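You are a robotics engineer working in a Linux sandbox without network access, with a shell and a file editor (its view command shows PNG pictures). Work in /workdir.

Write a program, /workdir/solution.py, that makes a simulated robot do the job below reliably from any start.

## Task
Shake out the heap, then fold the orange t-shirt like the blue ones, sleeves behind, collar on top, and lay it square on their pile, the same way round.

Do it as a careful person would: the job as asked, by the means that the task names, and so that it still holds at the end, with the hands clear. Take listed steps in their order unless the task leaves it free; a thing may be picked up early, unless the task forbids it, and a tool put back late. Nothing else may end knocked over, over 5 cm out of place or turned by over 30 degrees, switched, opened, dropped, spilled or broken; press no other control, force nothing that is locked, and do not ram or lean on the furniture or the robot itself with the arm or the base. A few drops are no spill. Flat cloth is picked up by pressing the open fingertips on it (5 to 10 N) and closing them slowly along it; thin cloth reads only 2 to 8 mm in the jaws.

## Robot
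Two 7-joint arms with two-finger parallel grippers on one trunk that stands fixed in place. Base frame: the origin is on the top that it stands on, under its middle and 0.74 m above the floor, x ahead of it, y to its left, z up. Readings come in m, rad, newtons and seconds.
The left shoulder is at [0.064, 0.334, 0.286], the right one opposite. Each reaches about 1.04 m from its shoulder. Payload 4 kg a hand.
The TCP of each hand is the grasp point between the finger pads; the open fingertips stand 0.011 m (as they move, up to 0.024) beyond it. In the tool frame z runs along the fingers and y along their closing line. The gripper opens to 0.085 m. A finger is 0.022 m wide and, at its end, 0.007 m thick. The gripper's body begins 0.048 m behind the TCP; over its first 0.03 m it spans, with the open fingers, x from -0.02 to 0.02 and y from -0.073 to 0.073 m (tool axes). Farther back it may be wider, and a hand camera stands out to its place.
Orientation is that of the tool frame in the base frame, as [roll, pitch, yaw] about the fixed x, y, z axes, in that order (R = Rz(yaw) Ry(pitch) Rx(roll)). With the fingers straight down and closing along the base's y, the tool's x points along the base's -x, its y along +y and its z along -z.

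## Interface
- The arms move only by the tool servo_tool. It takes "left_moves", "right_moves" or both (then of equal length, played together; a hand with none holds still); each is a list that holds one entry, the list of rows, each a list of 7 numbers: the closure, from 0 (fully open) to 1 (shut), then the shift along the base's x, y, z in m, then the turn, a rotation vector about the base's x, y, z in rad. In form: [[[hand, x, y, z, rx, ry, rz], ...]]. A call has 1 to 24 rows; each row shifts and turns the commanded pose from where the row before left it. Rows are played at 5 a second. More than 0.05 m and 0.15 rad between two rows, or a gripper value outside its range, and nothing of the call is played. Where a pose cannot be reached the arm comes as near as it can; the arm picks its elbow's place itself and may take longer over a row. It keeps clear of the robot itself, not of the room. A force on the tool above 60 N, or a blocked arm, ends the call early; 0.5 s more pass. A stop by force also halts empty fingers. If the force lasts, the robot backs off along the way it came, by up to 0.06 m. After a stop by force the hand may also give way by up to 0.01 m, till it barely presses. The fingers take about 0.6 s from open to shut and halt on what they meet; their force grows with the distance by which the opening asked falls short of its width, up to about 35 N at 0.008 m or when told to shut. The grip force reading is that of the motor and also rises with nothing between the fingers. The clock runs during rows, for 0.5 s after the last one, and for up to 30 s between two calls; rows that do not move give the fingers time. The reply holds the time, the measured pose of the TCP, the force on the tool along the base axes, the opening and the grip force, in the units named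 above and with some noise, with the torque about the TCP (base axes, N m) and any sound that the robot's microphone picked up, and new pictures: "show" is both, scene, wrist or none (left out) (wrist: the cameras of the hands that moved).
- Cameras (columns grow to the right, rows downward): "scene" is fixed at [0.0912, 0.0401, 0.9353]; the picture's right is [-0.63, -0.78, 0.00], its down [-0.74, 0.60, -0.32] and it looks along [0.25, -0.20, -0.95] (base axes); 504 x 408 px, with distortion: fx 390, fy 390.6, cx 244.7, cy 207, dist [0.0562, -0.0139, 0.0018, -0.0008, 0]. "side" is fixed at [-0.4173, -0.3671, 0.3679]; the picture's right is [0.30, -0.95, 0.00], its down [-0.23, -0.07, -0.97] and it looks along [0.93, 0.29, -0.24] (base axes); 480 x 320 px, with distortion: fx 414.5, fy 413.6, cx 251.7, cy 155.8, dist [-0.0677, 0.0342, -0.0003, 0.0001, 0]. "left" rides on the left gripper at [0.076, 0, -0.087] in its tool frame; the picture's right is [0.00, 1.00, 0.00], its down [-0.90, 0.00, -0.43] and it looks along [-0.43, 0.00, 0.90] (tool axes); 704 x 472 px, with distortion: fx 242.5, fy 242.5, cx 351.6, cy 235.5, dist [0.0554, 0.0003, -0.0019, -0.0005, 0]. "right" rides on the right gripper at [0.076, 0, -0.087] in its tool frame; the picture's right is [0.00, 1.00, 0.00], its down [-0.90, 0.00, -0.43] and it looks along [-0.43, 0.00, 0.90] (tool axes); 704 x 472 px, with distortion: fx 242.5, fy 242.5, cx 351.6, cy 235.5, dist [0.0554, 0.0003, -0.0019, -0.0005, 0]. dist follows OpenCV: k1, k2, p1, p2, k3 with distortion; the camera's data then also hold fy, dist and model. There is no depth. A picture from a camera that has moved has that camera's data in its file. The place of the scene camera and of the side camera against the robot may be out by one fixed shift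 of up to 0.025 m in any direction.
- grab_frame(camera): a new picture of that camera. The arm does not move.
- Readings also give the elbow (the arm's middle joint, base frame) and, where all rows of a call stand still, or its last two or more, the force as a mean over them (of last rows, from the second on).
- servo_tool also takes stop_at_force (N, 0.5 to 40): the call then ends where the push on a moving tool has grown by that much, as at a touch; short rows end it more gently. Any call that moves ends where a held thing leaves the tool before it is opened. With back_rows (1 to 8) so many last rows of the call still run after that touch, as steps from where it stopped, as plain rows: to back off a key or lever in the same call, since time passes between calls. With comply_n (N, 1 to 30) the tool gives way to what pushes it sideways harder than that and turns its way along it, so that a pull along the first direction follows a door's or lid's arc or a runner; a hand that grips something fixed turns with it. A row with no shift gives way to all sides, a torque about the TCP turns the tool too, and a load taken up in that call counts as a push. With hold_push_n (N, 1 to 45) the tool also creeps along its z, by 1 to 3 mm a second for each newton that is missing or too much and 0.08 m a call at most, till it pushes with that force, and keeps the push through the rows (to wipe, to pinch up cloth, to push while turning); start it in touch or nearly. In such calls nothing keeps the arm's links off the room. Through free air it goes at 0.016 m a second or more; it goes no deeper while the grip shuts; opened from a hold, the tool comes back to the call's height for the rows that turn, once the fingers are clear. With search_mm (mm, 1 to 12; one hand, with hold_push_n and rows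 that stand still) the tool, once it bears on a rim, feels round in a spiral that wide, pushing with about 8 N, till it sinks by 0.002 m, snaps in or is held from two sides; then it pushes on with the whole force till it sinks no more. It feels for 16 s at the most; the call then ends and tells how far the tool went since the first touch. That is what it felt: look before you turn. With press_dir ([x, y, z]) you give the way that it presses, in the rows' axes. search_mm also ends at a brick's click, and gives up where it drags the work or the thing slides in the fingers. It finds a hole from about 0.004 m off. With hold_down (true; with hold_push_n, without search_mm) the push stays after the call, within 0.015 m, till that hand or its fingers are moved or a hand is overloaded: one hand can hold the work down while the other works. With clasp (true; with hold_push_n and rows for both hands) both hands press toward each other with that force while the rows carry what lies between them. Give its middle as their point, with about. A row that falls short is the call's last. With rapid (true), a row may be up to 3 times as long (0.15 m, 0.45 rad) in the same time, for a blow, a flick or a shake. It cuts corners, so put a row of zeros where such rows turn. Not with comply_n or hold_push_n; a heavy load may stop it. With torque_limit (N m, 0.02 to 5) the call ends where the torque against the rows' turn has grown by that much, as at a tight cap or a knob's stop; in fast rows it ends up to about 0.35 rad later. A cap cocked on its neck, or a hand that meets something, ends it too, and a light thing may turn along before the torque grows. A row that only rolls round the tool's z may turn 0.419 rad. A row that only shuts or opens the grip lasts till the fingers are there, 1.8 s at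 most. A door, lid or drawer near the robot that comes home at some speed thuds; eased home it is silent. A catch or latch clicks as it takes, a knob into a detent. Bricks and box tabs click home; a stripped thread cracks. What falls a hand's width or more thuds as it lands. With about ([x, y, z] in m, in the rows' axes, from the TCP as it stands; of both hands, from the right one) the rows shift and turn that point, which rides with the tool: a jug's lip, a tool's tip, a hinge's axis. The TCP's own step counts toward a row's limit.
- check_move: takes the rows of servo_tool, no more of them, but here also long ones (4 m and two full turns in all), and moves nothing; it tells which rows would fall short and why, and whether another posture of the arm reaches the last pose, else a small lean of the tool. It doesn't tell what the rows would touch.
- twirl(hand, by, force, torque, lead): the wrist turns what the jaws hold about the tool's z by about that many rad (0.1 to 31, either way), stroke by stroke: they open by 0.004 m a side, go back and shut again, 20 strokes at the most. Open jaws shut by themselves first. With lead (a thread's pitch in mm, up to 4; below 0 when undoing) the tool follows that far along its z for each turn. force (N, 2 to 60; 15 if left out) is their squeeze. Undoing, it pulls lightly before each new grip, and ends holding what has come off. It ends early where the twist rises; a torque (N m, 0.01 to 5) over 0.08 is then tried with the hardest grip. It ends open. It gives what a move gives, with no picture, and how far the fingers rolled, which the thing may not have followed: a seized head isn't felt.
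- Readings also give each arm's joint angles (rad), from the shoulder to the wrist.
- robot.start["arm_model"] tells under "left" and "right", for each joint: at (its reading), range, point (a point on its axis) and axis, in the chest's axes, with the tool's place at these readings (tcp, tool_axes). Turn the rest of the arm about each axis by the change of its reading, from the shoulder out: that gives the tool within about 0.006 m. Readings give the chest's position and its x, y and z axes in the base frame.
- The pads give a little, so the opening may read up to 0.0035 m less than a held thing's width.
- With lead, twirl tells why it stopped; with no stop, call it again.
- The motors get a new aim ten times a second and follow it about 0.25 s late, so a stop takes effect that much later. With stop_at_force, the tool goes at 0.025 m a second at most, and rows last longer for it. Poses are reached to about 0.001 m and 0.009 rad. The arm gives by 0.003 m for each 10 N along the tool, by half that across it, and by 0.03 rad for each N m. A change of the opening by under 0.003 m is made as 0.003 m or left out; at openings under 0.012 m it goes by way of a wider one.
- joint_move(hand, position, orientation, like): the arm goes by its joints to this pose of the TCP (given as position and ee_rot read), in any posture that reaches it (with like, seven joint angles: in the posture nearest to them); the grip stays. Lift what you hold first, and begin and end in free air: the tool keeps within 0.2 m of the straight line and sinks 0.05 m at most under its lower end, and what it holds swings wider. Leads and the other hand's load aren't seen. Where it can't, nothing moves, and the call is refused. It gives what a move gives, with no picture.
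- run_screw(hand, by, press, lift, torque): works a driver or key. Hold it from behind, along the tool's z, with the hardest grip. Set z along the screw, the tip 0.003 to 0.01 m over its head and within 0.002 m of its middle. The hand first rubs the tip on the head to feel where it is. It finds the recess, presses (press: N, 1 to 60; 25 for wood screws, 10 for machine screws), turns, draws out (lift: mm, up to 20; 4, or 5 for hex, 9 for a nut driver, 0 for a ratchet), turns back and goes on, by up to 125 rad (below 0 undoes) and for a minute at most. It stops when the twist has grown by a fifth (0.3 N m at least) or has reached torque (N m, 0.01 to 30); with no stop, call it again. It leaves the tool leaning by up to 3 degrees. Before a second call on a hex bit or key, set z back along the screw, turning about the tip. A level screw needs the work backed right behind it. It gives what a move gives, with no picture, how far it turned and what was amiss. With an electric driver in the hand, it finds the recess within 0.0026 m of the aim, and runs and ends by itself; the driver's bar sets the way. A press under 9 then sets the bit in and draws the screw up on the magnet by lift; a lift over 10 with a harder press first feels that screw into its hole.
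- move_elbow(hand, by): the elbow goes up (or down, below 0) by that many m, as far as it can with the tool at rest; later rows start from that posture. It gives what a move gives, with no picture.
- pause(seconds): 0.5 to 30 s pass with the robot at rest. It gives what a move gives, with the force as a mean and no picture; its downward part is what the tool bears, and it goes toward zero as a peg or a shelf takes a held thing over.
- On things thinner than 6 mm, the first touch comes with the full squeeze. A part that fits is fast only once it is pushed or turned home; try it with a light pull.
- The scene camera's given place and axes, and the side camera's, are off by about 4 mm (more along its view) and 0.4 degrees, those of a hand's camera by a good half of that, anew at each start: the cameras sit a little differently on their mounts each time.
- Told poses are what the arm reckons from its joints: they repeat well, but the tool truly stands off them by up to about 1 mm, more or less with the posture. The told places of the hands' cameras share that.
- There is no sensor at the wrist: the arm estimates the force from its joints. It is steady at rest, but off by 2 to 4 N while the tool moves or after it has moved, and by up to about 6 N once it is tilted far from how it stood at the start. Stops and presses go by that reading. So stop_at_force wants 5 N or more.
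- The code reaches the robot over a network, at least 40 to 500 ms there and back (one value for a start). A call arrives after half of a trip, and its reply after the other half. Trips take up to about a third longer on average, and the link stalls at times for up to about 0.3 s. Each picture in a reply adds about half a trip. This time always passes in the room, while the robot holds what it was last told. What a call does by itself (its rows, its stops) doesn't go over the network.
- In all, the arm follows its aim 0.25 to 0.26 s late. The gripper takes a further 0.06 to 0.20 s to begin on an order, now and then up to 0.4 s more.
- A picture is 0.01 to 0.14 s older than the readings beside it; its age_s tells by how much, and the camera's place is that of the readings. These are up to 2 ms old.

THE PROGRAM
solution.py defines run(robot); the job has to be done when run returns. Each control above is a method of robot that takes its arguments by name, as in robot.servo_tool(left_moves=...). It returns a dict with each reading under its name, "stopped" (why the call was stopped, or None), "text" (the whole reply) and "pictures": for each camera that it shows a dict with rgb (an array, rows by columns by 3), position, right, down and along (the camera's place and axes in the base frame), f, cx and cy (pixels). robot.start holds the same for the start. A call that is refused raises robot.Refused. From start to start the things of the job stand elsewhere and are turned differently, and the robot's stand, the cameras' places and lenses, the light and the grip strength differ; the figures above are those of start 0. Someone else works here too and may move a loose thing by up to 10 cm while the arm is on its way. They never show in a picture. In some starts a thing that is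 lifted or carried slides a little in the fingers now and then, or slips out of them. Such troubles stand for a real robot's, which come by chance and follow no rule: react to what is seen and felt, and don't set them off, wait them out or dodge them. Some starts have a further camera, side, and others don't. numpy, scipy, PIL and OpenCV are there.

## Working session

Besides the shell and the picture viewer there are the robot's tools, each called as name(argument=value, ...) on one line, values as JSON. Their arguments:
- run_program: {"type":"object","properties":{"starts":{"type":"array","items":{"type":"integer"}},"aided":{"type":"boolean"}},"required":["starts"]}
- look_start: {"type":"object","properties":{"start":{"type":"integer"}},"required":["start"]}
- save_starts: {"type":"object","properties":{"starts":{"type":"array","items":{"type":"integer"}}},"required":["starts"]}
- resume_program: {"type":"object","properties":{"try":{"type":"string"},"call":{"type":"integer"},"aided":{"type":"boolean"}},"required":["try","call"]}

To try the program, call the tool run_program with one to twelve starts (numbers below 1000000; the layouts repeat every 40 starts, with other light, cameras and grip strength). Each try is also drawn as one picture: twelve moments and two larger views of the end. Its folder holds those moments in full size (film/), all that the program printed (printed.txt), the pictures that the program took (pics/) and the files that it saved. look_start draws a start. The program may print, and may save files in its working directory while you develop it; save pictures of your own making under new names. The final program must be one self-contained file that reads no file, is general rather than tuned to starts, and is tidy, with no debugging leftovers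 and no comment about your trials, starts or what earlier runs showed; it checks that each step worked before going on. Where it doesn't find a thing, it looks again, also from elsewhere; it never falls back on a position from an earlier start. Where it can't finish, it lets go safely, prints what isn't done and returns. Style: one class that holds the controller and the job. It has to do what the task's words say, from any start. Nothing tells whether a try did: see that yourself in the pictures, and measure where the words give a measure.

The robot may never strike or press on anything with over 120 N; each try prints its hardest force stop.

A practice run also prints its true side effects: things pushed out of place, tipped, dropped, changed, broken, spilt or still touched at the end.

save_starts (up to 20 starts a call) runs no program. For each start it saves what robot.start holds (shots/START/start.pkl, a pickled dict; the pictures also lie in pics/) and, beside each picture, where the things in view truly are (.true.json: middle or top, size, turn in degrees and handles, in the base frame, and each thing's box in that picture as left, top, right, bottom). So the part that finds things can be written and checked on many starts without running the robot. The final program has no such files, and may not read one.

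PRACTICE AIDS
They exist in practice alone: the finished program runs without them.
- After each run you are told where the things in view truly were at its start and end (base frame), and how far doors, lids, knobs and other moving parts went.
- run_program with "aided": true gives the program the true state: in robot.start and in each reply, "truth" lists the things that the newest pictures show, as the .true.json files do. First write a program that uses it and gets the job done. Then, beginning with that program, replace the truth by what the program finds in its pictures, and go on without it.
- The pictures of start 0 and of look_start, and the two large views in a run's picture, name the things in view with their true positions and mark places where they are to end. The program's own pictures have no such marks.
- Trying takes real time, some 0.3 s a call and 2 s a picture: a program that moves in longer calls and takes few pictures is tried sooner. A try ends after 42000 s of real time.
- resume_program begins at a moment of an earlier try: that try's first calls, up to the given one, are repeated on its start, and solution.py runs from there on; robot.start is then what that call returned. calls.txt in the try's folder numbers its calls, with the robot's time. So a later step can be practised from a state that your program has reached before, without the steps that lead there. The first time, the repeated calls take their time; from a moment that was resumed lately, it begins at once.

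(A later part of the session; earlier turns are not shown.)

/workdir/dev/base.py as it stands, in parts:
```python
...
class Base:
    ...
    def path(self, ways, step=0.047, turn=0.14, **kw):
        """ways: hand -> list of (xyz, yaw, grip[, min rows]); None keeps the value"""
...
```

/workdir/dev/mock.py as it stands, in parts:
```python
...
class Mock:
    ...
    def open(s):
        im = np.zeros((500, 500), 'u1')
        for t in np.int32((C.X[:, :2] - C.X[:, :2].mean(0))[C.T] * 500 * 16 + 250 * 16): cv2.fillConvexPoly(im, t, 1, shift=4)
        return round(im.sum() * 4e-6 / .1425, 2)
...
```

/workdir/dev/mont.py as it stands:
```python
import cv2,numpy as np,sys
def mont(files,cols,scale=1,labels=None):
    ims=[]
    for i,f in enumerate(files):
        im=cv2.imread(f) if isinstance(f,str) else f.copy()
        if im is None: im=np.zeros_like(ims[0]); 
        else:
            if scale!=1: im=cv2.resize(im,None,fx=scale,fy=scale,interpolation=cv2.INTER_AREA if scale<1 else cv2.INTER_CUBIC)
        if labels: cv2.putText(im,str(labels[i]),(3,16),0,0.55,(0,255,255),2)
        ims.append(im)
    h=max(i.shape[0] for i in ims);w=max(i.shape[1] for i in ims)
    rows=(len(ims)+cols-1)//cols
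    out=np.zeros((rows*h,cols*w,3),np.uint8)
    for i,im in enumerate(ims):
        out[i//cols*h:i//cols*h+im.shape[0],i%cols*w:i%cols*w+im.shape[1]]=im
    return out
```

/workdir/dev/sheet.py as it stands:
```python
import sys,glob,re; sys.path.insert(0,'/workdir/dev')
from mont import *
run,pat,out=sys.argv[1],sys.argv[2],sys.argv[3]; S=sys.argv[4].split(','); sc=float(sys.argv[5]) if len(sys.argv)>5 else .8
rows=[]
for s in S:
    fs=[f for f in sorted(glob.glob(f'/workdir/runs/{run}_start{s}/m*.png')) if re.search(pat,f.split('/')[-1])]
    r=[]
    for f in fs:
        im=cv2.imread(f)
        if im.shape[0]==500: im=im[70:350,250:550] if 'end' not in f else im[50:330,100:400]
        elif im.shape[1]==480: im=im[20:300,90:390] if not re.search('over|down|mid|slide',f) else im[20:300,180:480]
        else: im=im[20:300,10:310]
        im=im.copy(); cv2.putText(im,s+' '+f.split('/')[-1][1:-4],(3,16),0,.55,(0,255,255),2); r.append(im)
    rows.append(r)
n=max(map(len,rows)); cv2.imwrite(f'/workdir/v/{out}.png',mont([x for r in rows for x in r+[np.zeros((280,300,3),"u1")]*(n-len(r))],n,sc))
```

View /workdir/v/a.png

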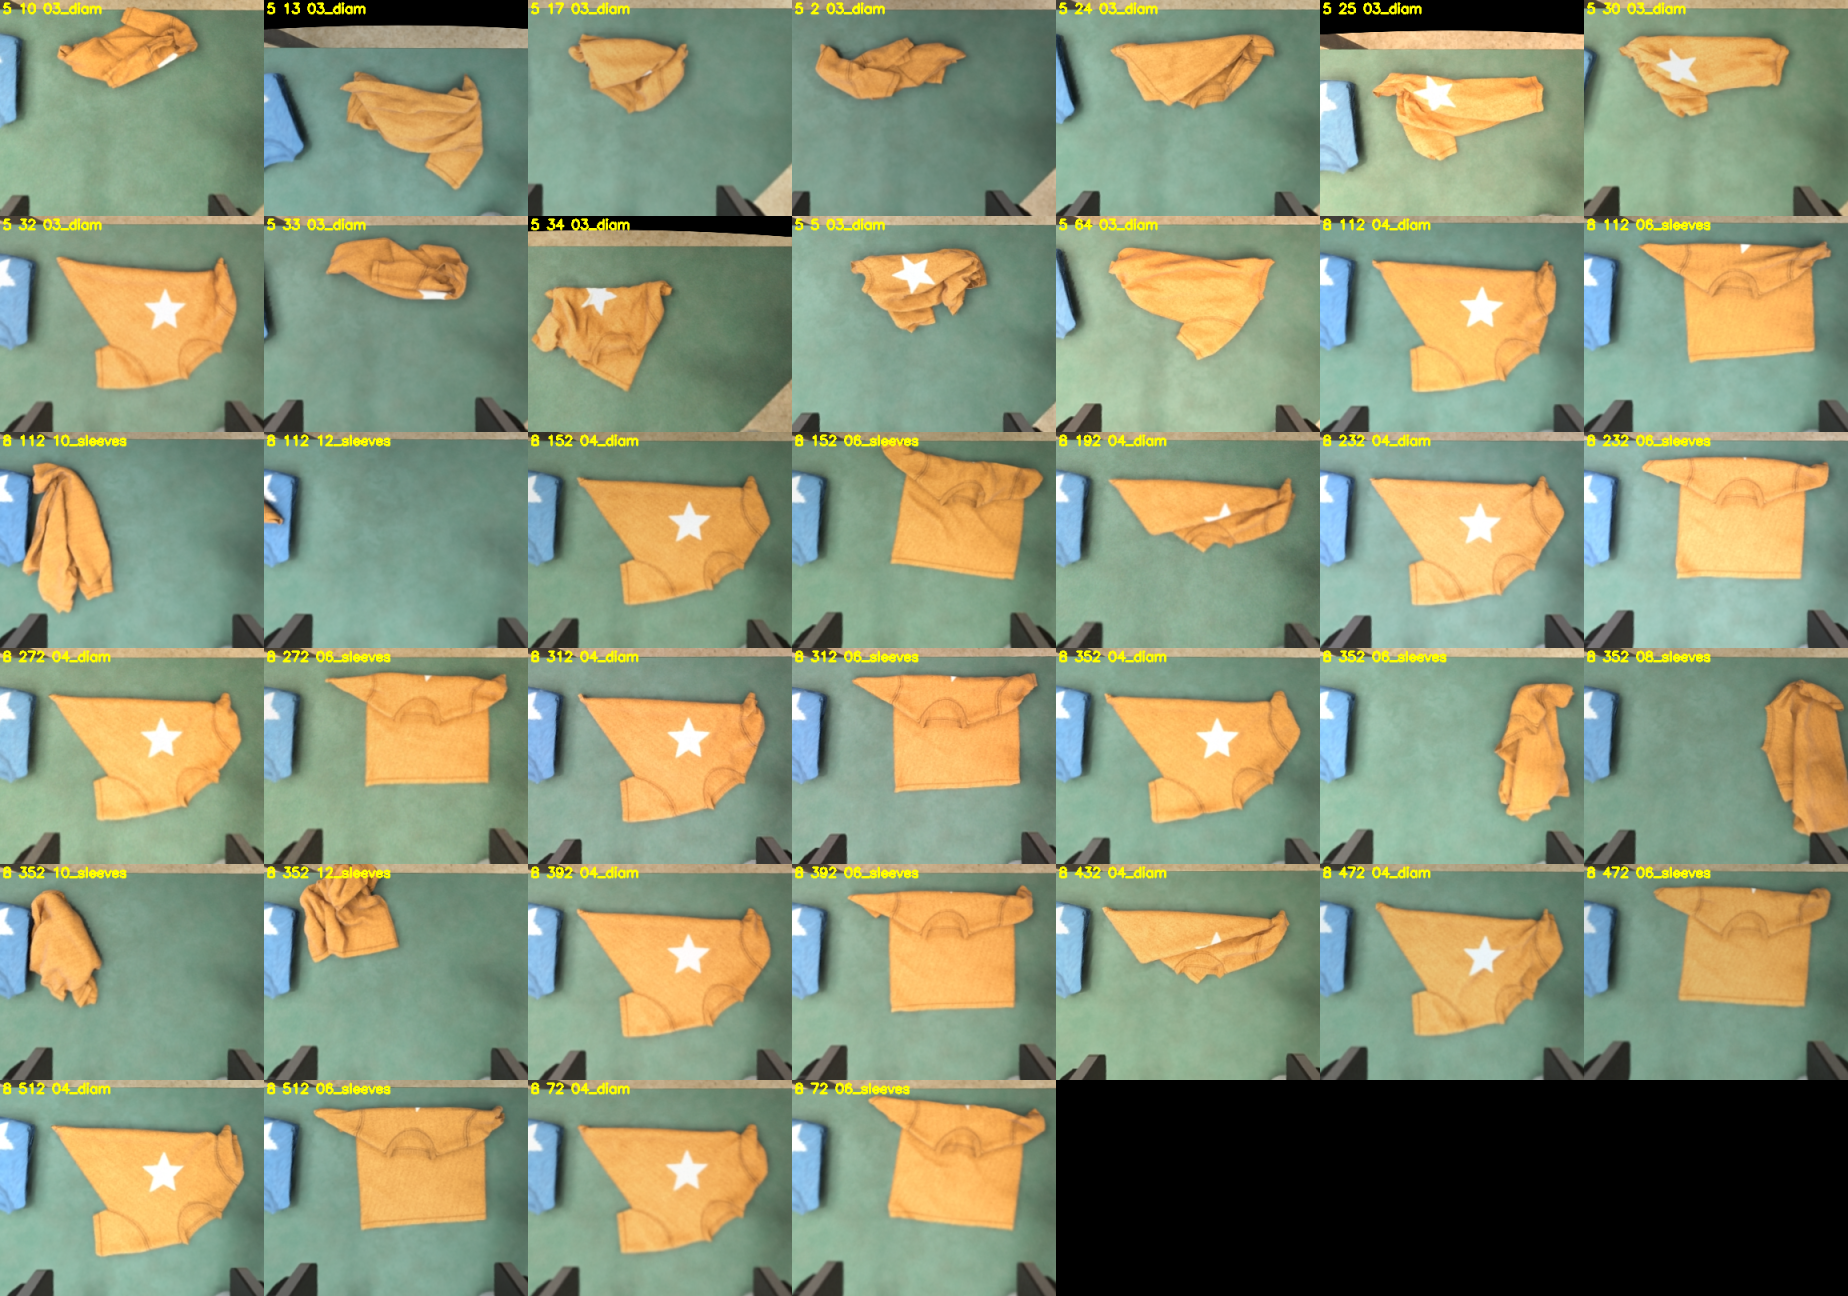

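```bash
cd /workdir; for s in 72 152 232 272 312 392 472; do echo $s $(head -1 runs/008_start$s/log.txt); done; python3 dev/sheet.py 008 '_flat|_side|half|lift|over|end' a 72,152,272,312,472,392 .72
```

```text
72 variant HO.a
152 variant HO.side
232 variant CO.a
272 variant CO.drag
312 variant CO.carry
392 variant FU.a
472 variant HO.c
```

View /workdir/v/a.png

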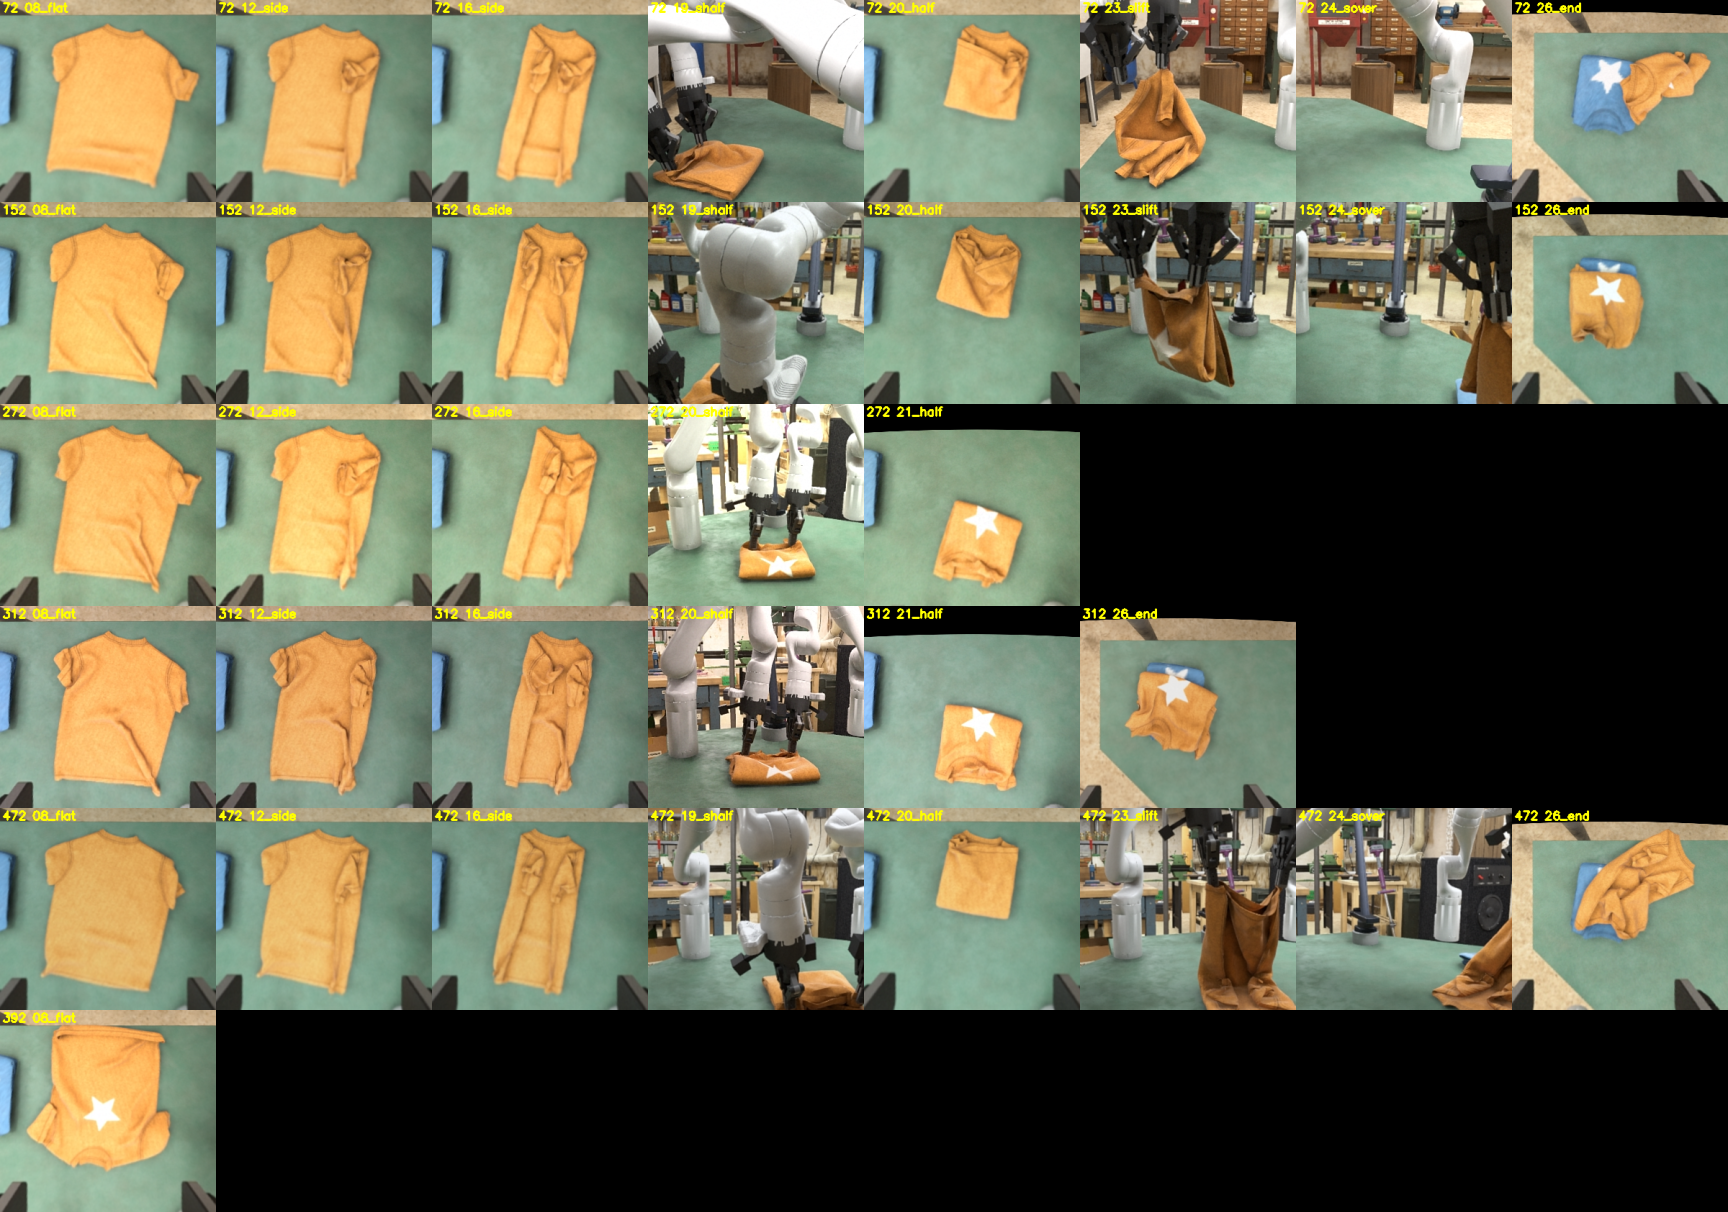

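```bash
cd /workdir; python3 - <<'E'
import sys,glob,re; sys.path.insert(0,'dev')
from mont import *
r=[]
for s,t in ((72,'16_side'),(152,'16_side'),(472,'16_side'),(272,'16_side'),(312,'16_side'),(512,'16_side'),(72,'20_half'),(152,'20_half'),(472,'20_half'),(272,'21_half'),(312,'21_half'),(512,'23_end')):
    im=cv2.imread(f'runs/008_start{s}/m{t}.png')
    im=(im[85:335,330:480] if 'end' not in t else im[85:335,150:300]).copy(); im=cv2.resize(im,None,fx=2,fy=2,interpolation=cv2.INTER_CUBIC); cv2.putText(im,f'{s} {t}',(3,16),0,.55,(0,255,255),2); r.append(im)
cv2.imwrite('v/a.png',mont(r,6))
E
grep -E "pinched|half|ends|EMPTY|stopped|hang|laid" runs/008_start{72,152,472}/log.txt | cut -c1-200 | grep -v truth | tail -60
```

```text
runs/008_start72/log.txt:[54.4 / 1091s] laid l [0.5093, 0.0986, 0.1022] F[0.0, -0.1, -1.1] w0.0405 r [0.5097, -0.3151, 0.1021] F[-0.3, -1.1, -0.6] w0.0405
runs/008_start72/log.txt:[68.2 / 1219s] pinched w0.06 still 0.0 l [0.2272, -0.0148, 0.0265] F[-1.3, 0.4, 4.3] w0.0044 r [0.453, -0.2928, 0.0265] F[-0.6, -0.5, 4.9] w0.0048
runs/008_start72/log.txt:[71.1 / 1358s] hang l [0.2185, 0.0942, 0.3805] F[-1.0, -7.1, -1.2] w0.0044 r [0.219, -0.3116, 0.3791] F[0.6, 8.0, 0.4] w0.0048
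runs/008_start72/log.txt:[73.0 / 1430s] hang l [0.2198, 0.0964, 0.3696] F[-1.0, -7.0, 1.1] w0.0044 r [0.2191, -0.3124, 0.3701] F[-0.8, 7.3, 0.0] w0.0048
runs/008_start72/log.txt:[78.7 / 1580s] laid l [0.5415, 0.1, 0.101] F[-1.1, -0.2, 0.4] w0.0405 r [0.5416, -0.3148, 0.102] F[-1.5, -0.4, 0.2] w0.0396
runs/008_start72/log.txt:[90.6 / 1673s] pinched w0.06 still 0.0 l [0.3108, -0.0185, 0.0254] F[0.4, 0.7, 2.6] w0.0044 r [0.2835, -0.2986, 0.0264] F[-0.2, 0.1, 3.7] w0.0032
runs/008_start72/log.txt:[94.5 / 1768s] hang l [0.6215, 0.007, 0.4796] F[-1.3, -0.4, -0.6] w0.0044 r [0.58, -0.2834, 0.4781] F[-0.2, 2.0, -1.7] w0.0032
runs/008_start72/log.txt:[94.5 / 1774s] hang l [0.6215, 0.007, 0.4796] F[-1.3, -0.4, -0.6] w0.0044 r [0.58, -0.2834, 0.4781] F[-0.2, 2.0, -1.7] w0.0032
runs/008_start72/log.txt:[101.3 / 1903s] laid l [0.2049, 0.0637, 0.1024] F[-1.3, 0.1, -1.2] w0.0405 r [0.1643, -0.2249, 0.1036] F[-1.1, 1.7, -0.3] w0.0396
runs/008_start72/log.txt:[113.0 / 1980s] pinched w0.04 still 1 l [0.1745, -0.209, 0.0272] F[-1.1, -2.3, 4.3] w0.0053 r [0.4323, -0.3207, 0.0274] F[-0.4, -1.3, 4.0] w0.0027
runs/008_start72/log.txt:[135.6 / 2419s] pinched w0.04 still 1 l [0.5055, 0.0312, 0.0293] F[0.1, 3.4, 6.3] w0.0077 r [0.2101, 0.0436, 0.0264] F[0.1, 2.8, 5.2] w0.0024
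runs/008_start72/log.txt:ends {'left': array([-0.078,  0.009]), 'right': array([0.076, 0.022])}
runs/008_start72/log.txt:[158.1 / 2976s] pinched w0.04 still 1 l [0.1938, -0.003, 0.0285] F[-3.6, 1.6, 6.8] w0.0027 r [0.1698, -0.1614, 0.0302] F[-4.7, 1.3, 15.9] w0.0032
runs/008_start72/log.txt:[162.5 / 3139s] half l [0.541, -0.0816, 0.0461] F[-2.0, 0.2, 1.9] w0.0027 r [0.5099, -0.2323, 0.0439] F[-1.7, 0.7, 0.2] w0.002
runs/008_start72/log.txt:[170.5 / 3240s] looked half l [0.3593, 0.4995, 0.3301] F[-0.7, 0.0, 0.4] w0.0848 r [0.4504, -0.1409, 0.419] F[-1.6, 1.4, 0.5] w0.0848
runs/008_start72/log.txt:ends {'left': array([-0.079,  0.377]), 'right': array([0.077, 0.358])}
runs/008_start72/log.txt:[187.4 / 3373s] pinched w0.06 still 1 l [0.5551, -0.0819, 0.0304] F[2.8, -0.7, 5.8] w0.0056 r [0.5023, -0.2346, 0.0294] F[1.7, -0.1, 7.7] w0.0068
runs/008_start72/log.txt:  stopped: stopped in row 4 (left hand): the held thing left the tool; the commanded pose is now the measured one
runs/008_start152/log.txt:[24.3 / 166s] pinched w0.05 still 0.0 l [0.3598, 0.5001, 0.3299] F[1.4, -0.4, 0.3] w0.0852 r [0.4724, -0.1296, 0.0278] F[-1.1, -1.6, 6.5] w0.004
runs/008_start152/log.txt:[38.2 / 687s] pinched w0.05 still 0.0 l [0.3777, 0.0727, 0.0262] F[-0.3, -0.9, 2.9] w0.0048 r [0.3596, -0.3177, 0.0549] F[-1.6, 0.8, 0.0] w0.004
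runs/008_start152/log.txt:[41.5 / 764s] hang l [0.2204, 0.105, 0.3496] F[-0.8, -1.6, 0.2] w0.0044 r [0.2204, -0.32, 0.3498] F[-0.8, 0.4, -0.9] w0.004
runs/008_start152/log.txt:[43.3 / 826s] hang l [0.2193, 0.1053, 0.3401] F[-0.4, -2.5, -0.7] w0.0044 r [0.2203, -0.321, 0.3403] F[-1.5, -0.1, -0.6] w0.004
runs/008_start152/log.txt:[49.7 / 1006s] laid l [0.5097, 0.1042, 0.1014] F[0.3, -0.3, -0.9] w0.04 r [0.5099, -0.3209, 0.1015] F[-0.9, -0.2, 0.0] w0.0404
runs/008_start152/log.txt:[62.9 / 1113s] pinched w0.06 still 0.0 l [0.2253, -0.0241, 0.0264] F[0.6, 0.1, 1.8] w0.0048 r [0.4407, -0.2856, 0.027] F[-2.4, 0.8, 2.3] w0.0052
runs/008_start152/log.txt:[65.6 / 1242s] hang l [0.2184, 0.0924, 0.3809] F[-0.7, -11.5, -1.1] w0.0048 r [0.2184, -0.3099, 0.3796] F[-0.5, 11.2, -1.5] w0.0044
runs/008_start152/log.txt:[67.3 / 1320s] hang l [0.2201, 0.0954, 0.3702] F[-0.1, -12.3, -0.6] w0.0048 r [0.2209, -0.3119, 0.3699] F[-1.0, 13.4, -0.9] w0.0044
runs/008_start152/log.txt:[73.2 / 1473s] laid l [0.5406, 0.1019, 0.0991] F[-0.5, -0.4, -1.0] w0.04 r [0.5412, -0.3176, 0.101] F[-1.1, -0.1, -0.8] w0.0404
runs/008_start152/log.txt:[84.5 / 1561s] pinched w0.06 still 0.0 l [0.3207, -0.0207, 0.0249] F[1.3, -1.5, -0.7] w0.0032 r [0.2838, -0.3087, 0.0268] F[-0.2, 0.6, 3.4] w0.0036
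runs/008_start152/log.txt:[88.3 / 1648s] hang l [0.6208, 0.0055, 0.4796] F[0.6, -0.6, -0.9] w0.0032 r [0.5801, -0.2838, 0.479] F[-1.2, 0.0, -0.9] w0.0036
runs/008_start152/log.txt:[88.3 / 1651s] hang l [0.6208, 0.0055, 0.4796] F[0.6, -0.6, -0.9] w0.0032 r [0.5801, -0.2838, 0.479] F[-1.2, 0.0, -0.9] w0.0036
runs/008_start152/log.txt:[94.4 / 1770s] laid l [0.2054, 0.0639, 0.1022] F[0.7, 0.5, 0.3] w0.0404 r [0.1647, -0.2252, 0.1019] F[-1.5, -0.1, -1.6] w0.0404
runs/008_start152/log.txt:[105.6 / 1851s] pinched w0.04 still 1 l [0.1812, -0.1953, 0.0266] F[-0.1, -1.1, 1.9] w0.0048 r [0.4569, -0.276, 0.028] F[-2.2, -3.1, 7.9] w0.0036
runs/008_start152/log.txt:[120.6 / 2067s] pinched w0.04 still 1 l [0.5112, 0.0259, 0.0294] F[0.2, 3.2, 6.8] w0.0075 r [0.2122, 0.0355, 0.0266] F[0.1, 2.9, 1.9] w0.0032
runs/008_start152/log.txt:ends {'left': array([-0.076,  0.012]), 'right': array([0.076, 0.02 ])}
runs/008_start152/log.txt:[138.4 / 2493s] pinched w0.04 still 1 l [0.2008, 0.006, 0.0284] F[-1.5, 0.5, 6.2] w0.0044 r [0.1798, -0.1502, 0.0291] F[-4.5, 0.4, 9.5] w0.0029
runs/008_start152/log.txt:[142.8 / 2754s] half l [0.5582, -0.0635, 0.0466] F[-0.6, 1.1, 0.1] w0.0044 r [0.5304, -0.2139, 0.0467] F[-2.0, -0.2, -1.4] w0.0029
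runs/008_start152/log.txt:[150.8 / 2893s] looked half l [0.3604, 0.4996, 0.3303] F[-0.1, -0.3, -2.0] w0.0852 r [0.4504, -0.1207, 0.4197] F[0.4, -0.5, -1.1] w0.0852
runs/008_start152/log.txt:ends {'left': array([-0.065,  0.399]), 'right': array([0.071, 0.391])}
runs/008_start152/log.txt:[166.9 / 3019s] pinched w0.05 still 1 l [0.58, -0.0788, 0.0278] F[-0.1, 1.8, 5.4] w0.0032 r [0.5465, -0.2104, 0.0265] F[-1.4, -2.0, 1.9] w0.0032
runs/008_start472/log.txt:[27.2 / 155s] pinched w0.05 still 0.0 l [0.3598, 0.5001, 0.3294] F[-0.2, 2.1, 2.7] w0.0853 r [0.4752, -0.1293, 0.0276] F[-0.4, -1.2, 6.5] w0.0036
runs/008_start472/log.txt:[43.0 / 716s] pinched w0.05 still 0.0 l [0.3655, 0.0809, 0.0265] F[0.5, 1.8, 3.1] w0.0036 r [0.3602, -0.3176, 0.0561] F[0.4, -1.1, -1.2] w0.0036
runs/008_start472/log.txt:[46.6 / 813s] hang l [0.22, 0.1087, 0.3499] F[-0.9, 0.5, 1.4] w0.0036 r [0.22, -0.3244, 0.3498] F[-0.7, 2.2, 0.4] w0.0036
runs/008_start472/log.txt:[49.2 / 904s] hang l [0.2199, 0.1089, 0.34] F[-0.5, 0.7, 0.2] w0.0036 r [0.2203, -0.325, 0.34] F[-1.2, 1.2, -0.7] w0.0036
runs/008_start472/log.txt:[55.2 / 1059s] laid l [0.5092, 0.1077, 0.1017] F[-0.1, 2.1, 1.2] w0.04 r [0.5098, -0.3247, 0.102] F[-0.3, 2.0, -0.8] w0.0396
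runs/008_start472/log.txt:[69.6 / 1194s] pinched w0.06 still 0.0 l [0.2294, -0.0231, 0.0266] F[0.5, 2.3, 3.1] w0.0043 r [0.4499, -0.3057, 0.0267] F[-1.9, 1.5, 5.6] w0.0047
runs/008_start472/log.txt:[72.5 / 1336s] hang l [0.2198, 0.0942, 0.3791] F[-0.2, -5.9, 1.1] w0.0043 r [0.219, -0.3115, 0.3786] F[-0.3, 6.1, -1.6] w0.0047
runs/008_start472/log.txt:[74.3 / 1412s] hang l [0.2198, 0.0962, 0.3707] F[0.6, -3.1, 0.4] w0.0043 r [0.2196, -0.3122, 0.3698] F[0.0, 6.1, 0.2] w0.0047
runs/008_start472/log.txt:[80.5 / 1582s] laid l [0.5405, 0.0992, 0.0993] F[1.0, 3.8, 1.5] w0.0403 r [0.5413, -0.3167, 0.1001] F[-0.2, -0.3, 0.5] w0.04
runs/008_start472/log.txt:[91.0 / 1659s] pinched w0.06 still 0.0 l [0.3094, -0.014, 0.026] F[0.9, 2.3, 3.4] w0.0032 r [0.2987, -0.3013, 0.0261] F[1.4, 0.4, 3.1] w0.0036
runs/008_start472/log.txt:[95.8 / 1768s] hang l [0.6209, 0.0055, 0.4794] F[-1.2, 2.0, 1.3] w0.0032 r [0.5803, -0.2839, 0.4784] F[-0.8, 2.7, 0.6] w0.0036
runs/008_start472/log.txt:[95.8 / 1772s] hang l [0.6209, 0.0055, 0.4794] F[-1.2, 2.0, 1.3] w0.0032 r [0.5803, -0.2839, 0.4784] F[-0.8, 2.7, 0.6] w0.0036
runs/008_start472/log.txt:[102.0 / 1888s] laid l [0.2049, 0.0644, 0.1022] F[0.9, 2.3, 2.7] w0.04 r [0.1636, -0.2245, 0.1021] F[-1.7, 1.6, -2.5] w0.0403
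runs/008_start472/log.txt:[113.9 / 1980s] pinched w0.03 still 1 l [0.1788, -0.1907, 0.0264] F[-1.3, 2.1, 3.1] w0.0036 r [0.4161, -0.2693, 0.0282] F[-0.5, -2.2, 7.5] w0.005
runs/008_start472/log.txt:[136.1 / 2437s] pinched w0.03 still 1 l [0.515, 0.0482, 0.0298] F[0.6, 4.0, 9.3] w0.0058 r [0.2225, 0.0496, 0.0267] F[0.4, 1.7, 1.2] w0.0032
runs/008_start472/log.txt:ends {'left': array([-0.076,  0.019]), 'right': array([0.075, 0.019])}
runs/008_start472/log.txt:[158.9 / 2933s] pinched w0.04 still 1 l [0.2067, 0.0123, 0.0279] F[-2.6, 1.8, 7.5] w0.0032 r [0.1779, -0.1414, 0.0294] F[-2.5, 1.2, 12.1] w0.0032
runs/008_start472/log.txt:[163.0 / 3116s] half l [0.558, -0.0569, 0.0465] F[-0.6, 2.5, 1.1] w0.0032 r [0.5291, -0.2069, 0.0457] F[1.2, -0.1, -0.4] w0.0029
runs/008_start472/log.txt:[170.7 / 3220s] looked half l [0.3601, 0.4997, 0.3298] F[-0.2, 0.6, 0.2] w0.0853 r [0.4503, -0.1157, 0.4194] F[0.6, 0.4, -0.6] w0.085
runs/008_start472/log.txt:ends {'left': array([-0.076,  0.383]), 'right': array([0.074, 0.376])}
runs/008_start472/log.txt:[187.0 / 3345s] pinched w0.05 still 1 l [0.5665, -0.0558, 0.0295] F[1.6, 2.3, 7.2] w0.0025 r [0.5318, -0.2079, 0.0319] F[4.5, -0.4, 8.6] w0.0032
```

View /workdir/v/a.png

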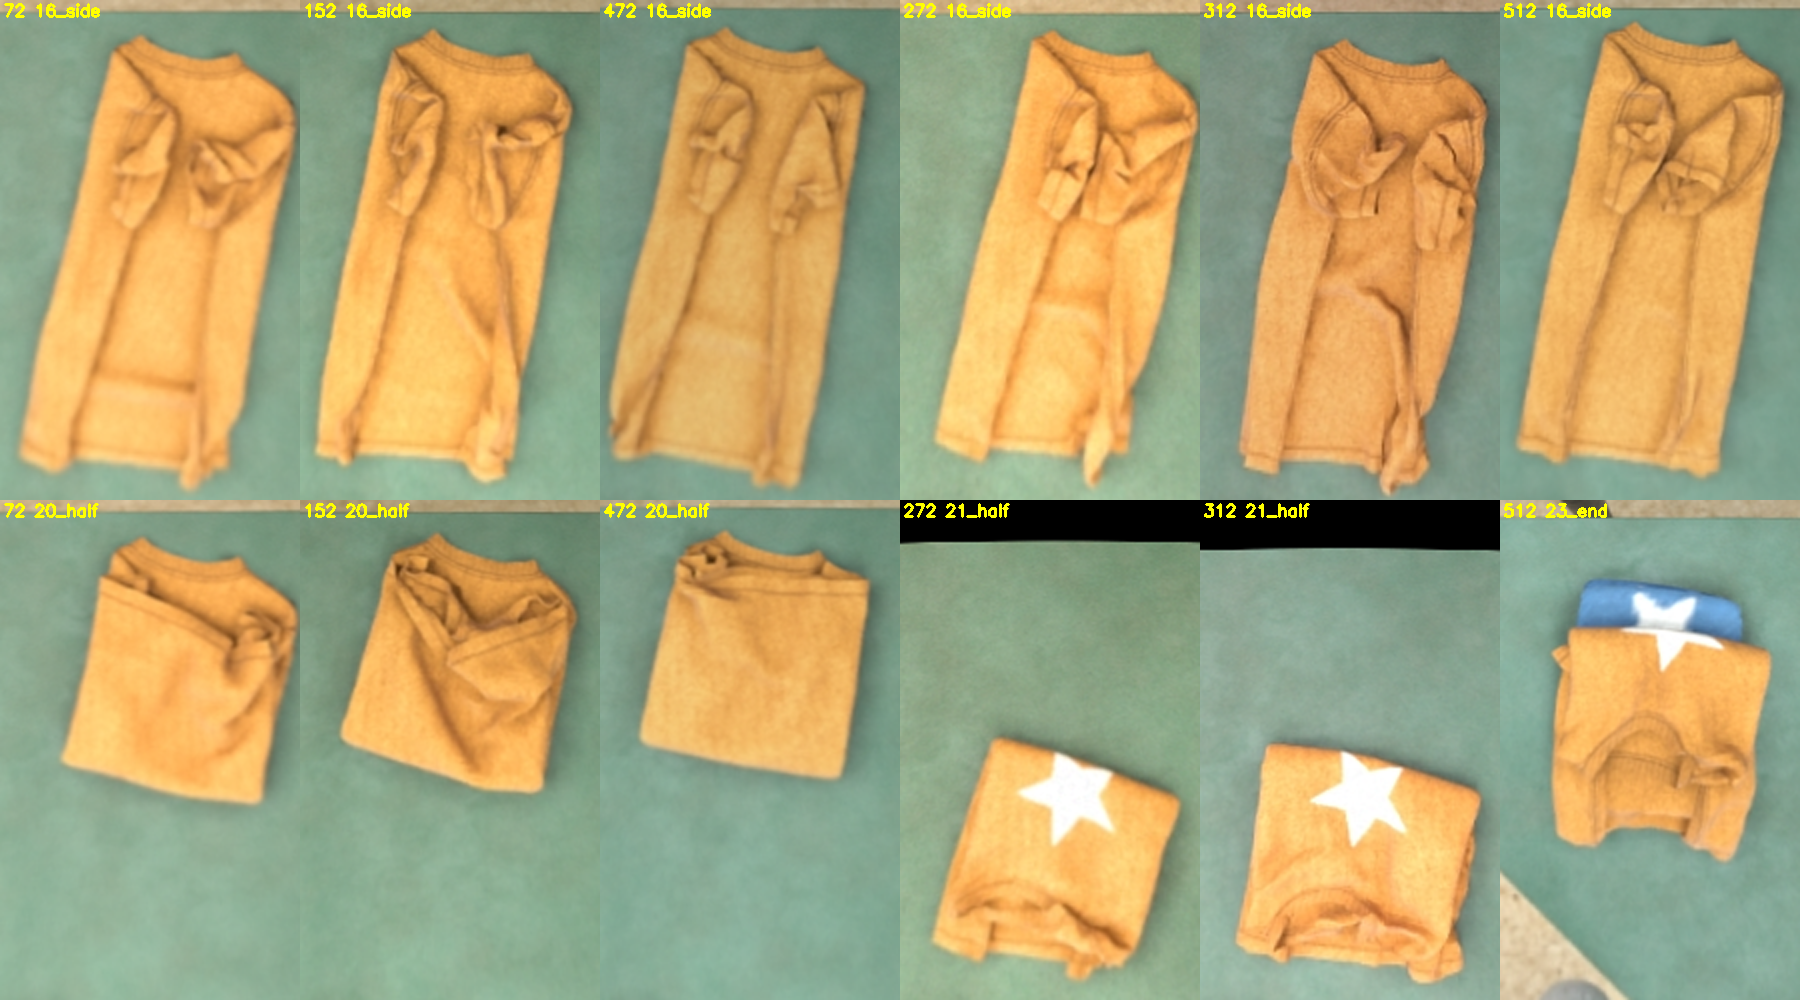

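```bash
cd /workdir
python3 - <<'E'
import json,glob,numpy as np
for s in list(range(0,40,3))+[72,112]:
    T={}
    for f in glob.glob(f'shots/{s}/pics/*.true.json'):
        d=json.load(open(f)); d=d if isinstance(d,list) else d.get('things',d)
        for t in d:
            if 'blue' in t['name']: T[str(t.get('centre',t.get('top')))]={k:v for k,v in t.items() if 'box' not in k and k!='name'}
    print(s,list(T.values()))
E
tail -c 1500 runs/008_start512/calls.txt; python3 -c "
import pickle;s=pickle.load(open('/workdir/shots/0/start.pkl','rb'));print(s['arm_model']['right'])"
```

```text
0 [{'centre': [0.504, 0.055, 0.031], 'size': [0.189, 0.229, 0.021], 'yaw': 34.0, 'tilt': 0, 'foot_top_z': [0.021, 0.042]}, {'centre': [0.514, 0.061, 0.01], 'size': [0.189, 0.229, 0.021], 'yaw': 31.0, 'tilt': 0, 'foot_top_z': [-0.002, 0.022]}]
3 [{'centre': [0.438, 0.062, 0.031], 'size': [0.189, 0.229, 0.021], 'yaw': 27.0, 'tilt': 0, 'foot_top_z': [0.021, 0.042]}, {'centre': [0.446, 0.063, 0.01], 'size': [0.189, 0.229, 0.021], 'yaw': 25.0, 'tilt': 0, 'foot_top_z': [-0.002, 0.022]}]
6 [{'centre': [0.479, -0.007, 0.031], 'size': [0.189, 0.229, 0.021], 'yaw': 64.0, 'tilt': 0, 'foot_top_z': [0.021, 0.042]}, {'centre': [0.481, -0.002, 0.01], 'size': [0.189, 0.229, 0.021], 'yaw': 61.0, 'tilt': 0, 'foot_top_z': [-0.002, 0.022]}]
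9 [{'centre': [0.498, 0.109, 0.031], 'size': [0.189, 0.229, 0.021], 'yaw': 53.0, 'tilt': 0, 'foot_top_z': [0.021, 0.042]}, {'centre': [0.499, 0.113, 0.01], 'size': [0.189, 0.229, 0.021], 'yaw': 50.0, 'tilt': 0, 'foot_top_z': [-0.002, 0.022]}]
12 [{'centre': [0.449, -0.006, 0.031], 'size': [0.189, 0.229, 0.021], 'yaw': 50.0, 'tilt': 0, 'foot_top_z': [0.021, 0.042]}, {'centre': [0.452, -0.001, 0.01], 'size': [0.189, 0.229, 0.021], 'yaw': 47.0, 'tilt': 0, 'foot_top_z': [-0.002, 0.022]}]
15 [{'centre': [0.445, 0.095, 0.031], 'size': [0.189, 0.229, 0.021], 'yaw': 46.0, 'tilt': 0, 'foot_top_z': [0.021, 0.042]}, {'centre': [0.452, 0.1, 0.01], 'size': [0.189, 0.229, 0.021], 'yaw': 43.0, 'tilt': 0, 'foot_top_z': [-0.002, 0.022]}]
18 [{'centre': [0.457, -0.018, 0.031], 'size': [0.189, 0.229, 0.021], 'yaw': 36.0, 'tilt': 0, 'foot_top_z': [0.021, 0.042]}, {'centre': [0.468, -0.01, 0.01], 'size': [0.189, 0.229, 0.021], 'yaw': 34.0, 'tilt': 0, 'foot_top_z': [-0.002, 0.022]}]
21 [{'centre': [0.456, 0.047, 0.031], 'size': [0.189, 0.229, 0.021], 'yaw': 35.0, 'tilt': 0, 'foot_top_z': [0.021, 0.042]}, {'centre': [0.468, 0.054, 0.01], 'size': [0.189, 0.229, 0.021], 'yaw': 33.0, 'tilt': 0, 'foot_top_z': [-0.002, 0.022]}]
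24 [{'centre': [0.436, 0.283, 0.031], 'size': [0.189, 0.229, 0.021], 'yaw': 103.0, 'tilt': 0, 'foot_top_z': [0.021, 0.042]}, {'centre': [0.434, 0.285, 0.01], 'size': [0.189, 0.229, 0.021], 'yaw': 100.0, 'tilt': 0, 'foot_top_z': [-0.002, 0.022]}]
27 [{'centre': [0.553, 0.068, 0.031], 'size': [0.189, 0.229, 0.021], 'yaw': 55.0, 'tilt': 0, 'foot_top_z': [0.021, 0.042]}, {'centre': [0.553, 0.071, 0.01], 'size': [0.189, 0.229, 0.021], 'yaw': 52.0, 'tilt': 0, 'foot_top_z': [-0.002, 0.022]}]
30 [{'centre': [0.426, 0.311, 0.031], 'size': [0.189, 0.229, 0.021], 'yaw': 74.0, 'tilt': 0, 'foot_top_z': [0.021, 0.042]}, {'centre': [0.431, 0.319, 0.01], 'size': [0.189, 0.229, 0.021], 'yaw': 71.0, 'tilt': 0, 'foot_top_z': [-0.002, 0.022]}]
33 [{'centre': [0.423, 0.319, 0.031], 'size': [0.189, 0.229, 0.021], 'yaw': 99.0, 'tilt': 0, 'foot_top_z': [0.021, 0.042]}, {'centre': [0.42, 0.321, 0.01], 'size': [0.189, 0.229, 0.021], 'yaw': 97.0, 'tilt': 0, 'foot_top_z': [-0.002, 0.022]}]
36 [{'centre': [0.449, -0.011, 0.031], 'size': [0.189, 0.229, 0.021], 'yaw': 42.0, 'tilt': 0, 'foot_top_z': [0.021, 0.042]}, {'centre': [0.458, -0.005, 0.01], 'size': [0.189, 0.229, 0.021], 'yaw': 40.0, 'tilt': 0, 'foot_top_z': [-0.002, 0.022]}]
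39 [{'centre': [0.476, 0.147, 0.031], 'size': [0.189, 0.229, 0.021], 'yaw': 53.0, 'tilt': 0, 'foot_top_z': [0.021, 0.042]}, {'centre': [0.477, 0.151, 0.01], 'size': [0.189, 0.229, 0.021], 'yaw': 51.0, 'tilt': 0, 'foot_top_z': [-0.002, 0.022]}]
72 [{'centre': [0.427, 0.242, 0.031], 'size': [0.189, 0.229, 0.021], 'yaw': 84.0, 'tilt': 0, 'foot_top_z': [0.021, 0.042]}, {'centre': [0.429, 0.256, 0.01], 'size': [0.189, 0.229, 0.021], 'yaw': 81.0, 'tilt': 0, 'foot_top_z': [-0.002, 0.022]}]
112 [{'centre': [0.427, 0.242, 0.031], 'size': [0.189, 0.229, 0.021], 'yaw': 84.0, 'tilt': 0, 'foot_top_z': [0.021, 0.042]}, {'centre': [0.429, 0.256, 0.01], 'size': [0.189, 0.229, 0.021], 'yaw': 81.0, 'tilt': 0, 'foot_top_z': [-0.002, 0.022]}]
rab_frame
13 35.9 s servo_tool
14 38.7 s servo_tool
15 41.9 s servo_tool
16 43.7 s servo_tool
17 43.8 s grab_frame
18 47.4 s servo_tool
19 50.1 s servo_tool
20 53.2 s servo_tool
21 54.0 s servo_tool
22 54.1 s grab_frame
23 57.8 s servo_tool
24 60.6 s servo_tool
25 64.3 s servo_tool
26 66.3 s servo_tool
27 66.4 s grab_frame
28 69.4 s servo_tool
29 72.2 s servo_tool
30 75.0 s servo_tool
31 75.8 s servo_tool
32 75.9 s grab_frame
33 78.8 s joint_move
34 81.9 s servo_tool
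35 85.4 s servo_tool
36 90.0 s servo_tool
37 90.1 s grab_frame
38 94.7 s servo_tool
39 96.7 s servo_tool
40 99.6 s servo_tool
41 100.4 s servo_tool
42 100.4 s grab_frame
43 104.6 s servo_tool
44 107.4 s servo_tool
45 107.5 s grab_frame
46 107.6 s grab_frame
47 110.8 s servo_tool
48 110.8 s grab_frame
49 113.0 s servo_tool
50 117.1 s servo_tool
51 117.9 s servo_tool
52 117.9 s grab_frame
53 120.5 s joint_move
54 122.8 s servo_tool
55 125.6 s servo_tool
56 125.7 s grab_frame
57 125.8 s grab_frame
58 128.2 s servo_tool
59 128.3 s grab_frame
60 131.1 s servo_tool
61 135.6 s servo_tool
62 136.4 s servo_tool
63 136.4 s grab_frame
64 138.9 s joint_move
65 142.8 s servo_tool
66 145.8 s servo_tool
67 145.8 s grab_frame
68 146.0 s grab_frame
69 150.2 s servo_tool
70 150.3 s grab_frame
71 154.1 s servo_tool
72 154.2 s grab_frame
73 158.0 s servo_tool
74 158.1 s grab_frame
75 161.5 s servo_tool
76 161.6 s grab_frame
77 163.7 s servo_tool
78 168.7 s servo_tool
79 169.5 s servo_tool
80 169.6 s grab_frame
81 176.2 s joint_move
{'at': [0.47141, 0.32358, 1.1006, 1.72247, -0.30107, 1.2795, -2.44503], 'range': [[-3.05433, 3.05433], [-2.19911, 2.19911], [-3.05433, 3.05433], [0.03491, 2.53073], [-3.05433, 3.05433], [-2.04204, 2.04204], [-3.05433, 3.05433]], 'point': [[0.06, -0.33, -0.1283], [0.0624, -0.3348, 0.0], [0.1249, -0.3101, 0.1995], [0.1881, -0.2747, 0.3971], [0.3449, -0.3977, 0.3358], [0.4229, -0.4626, 0.3055], [0.4233, -0.4626, 0.1381]], 'axis': [[0.0, 0.0, 1.0], [-0.4541, 0.8909, 0.0], [-0.2834, -0.1444, -0.9481], [0.5473, 0.7874, -0.2835], [-0.7356, 0.6142, 0.2857], [0.6411, 0.7675, 0.0007], [-0.0017, 0.0005, 1.0]], 'slides': [False, False, False, False, False, False, False], 'tcp': [0.4235, -0.4626, -0.004], 'tool_axes': [[-1.0, -0.0007, -0.0017], [-0.0007, 1.0, -0.0005], [0.0017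, -0.0005, -1.0]]}
```

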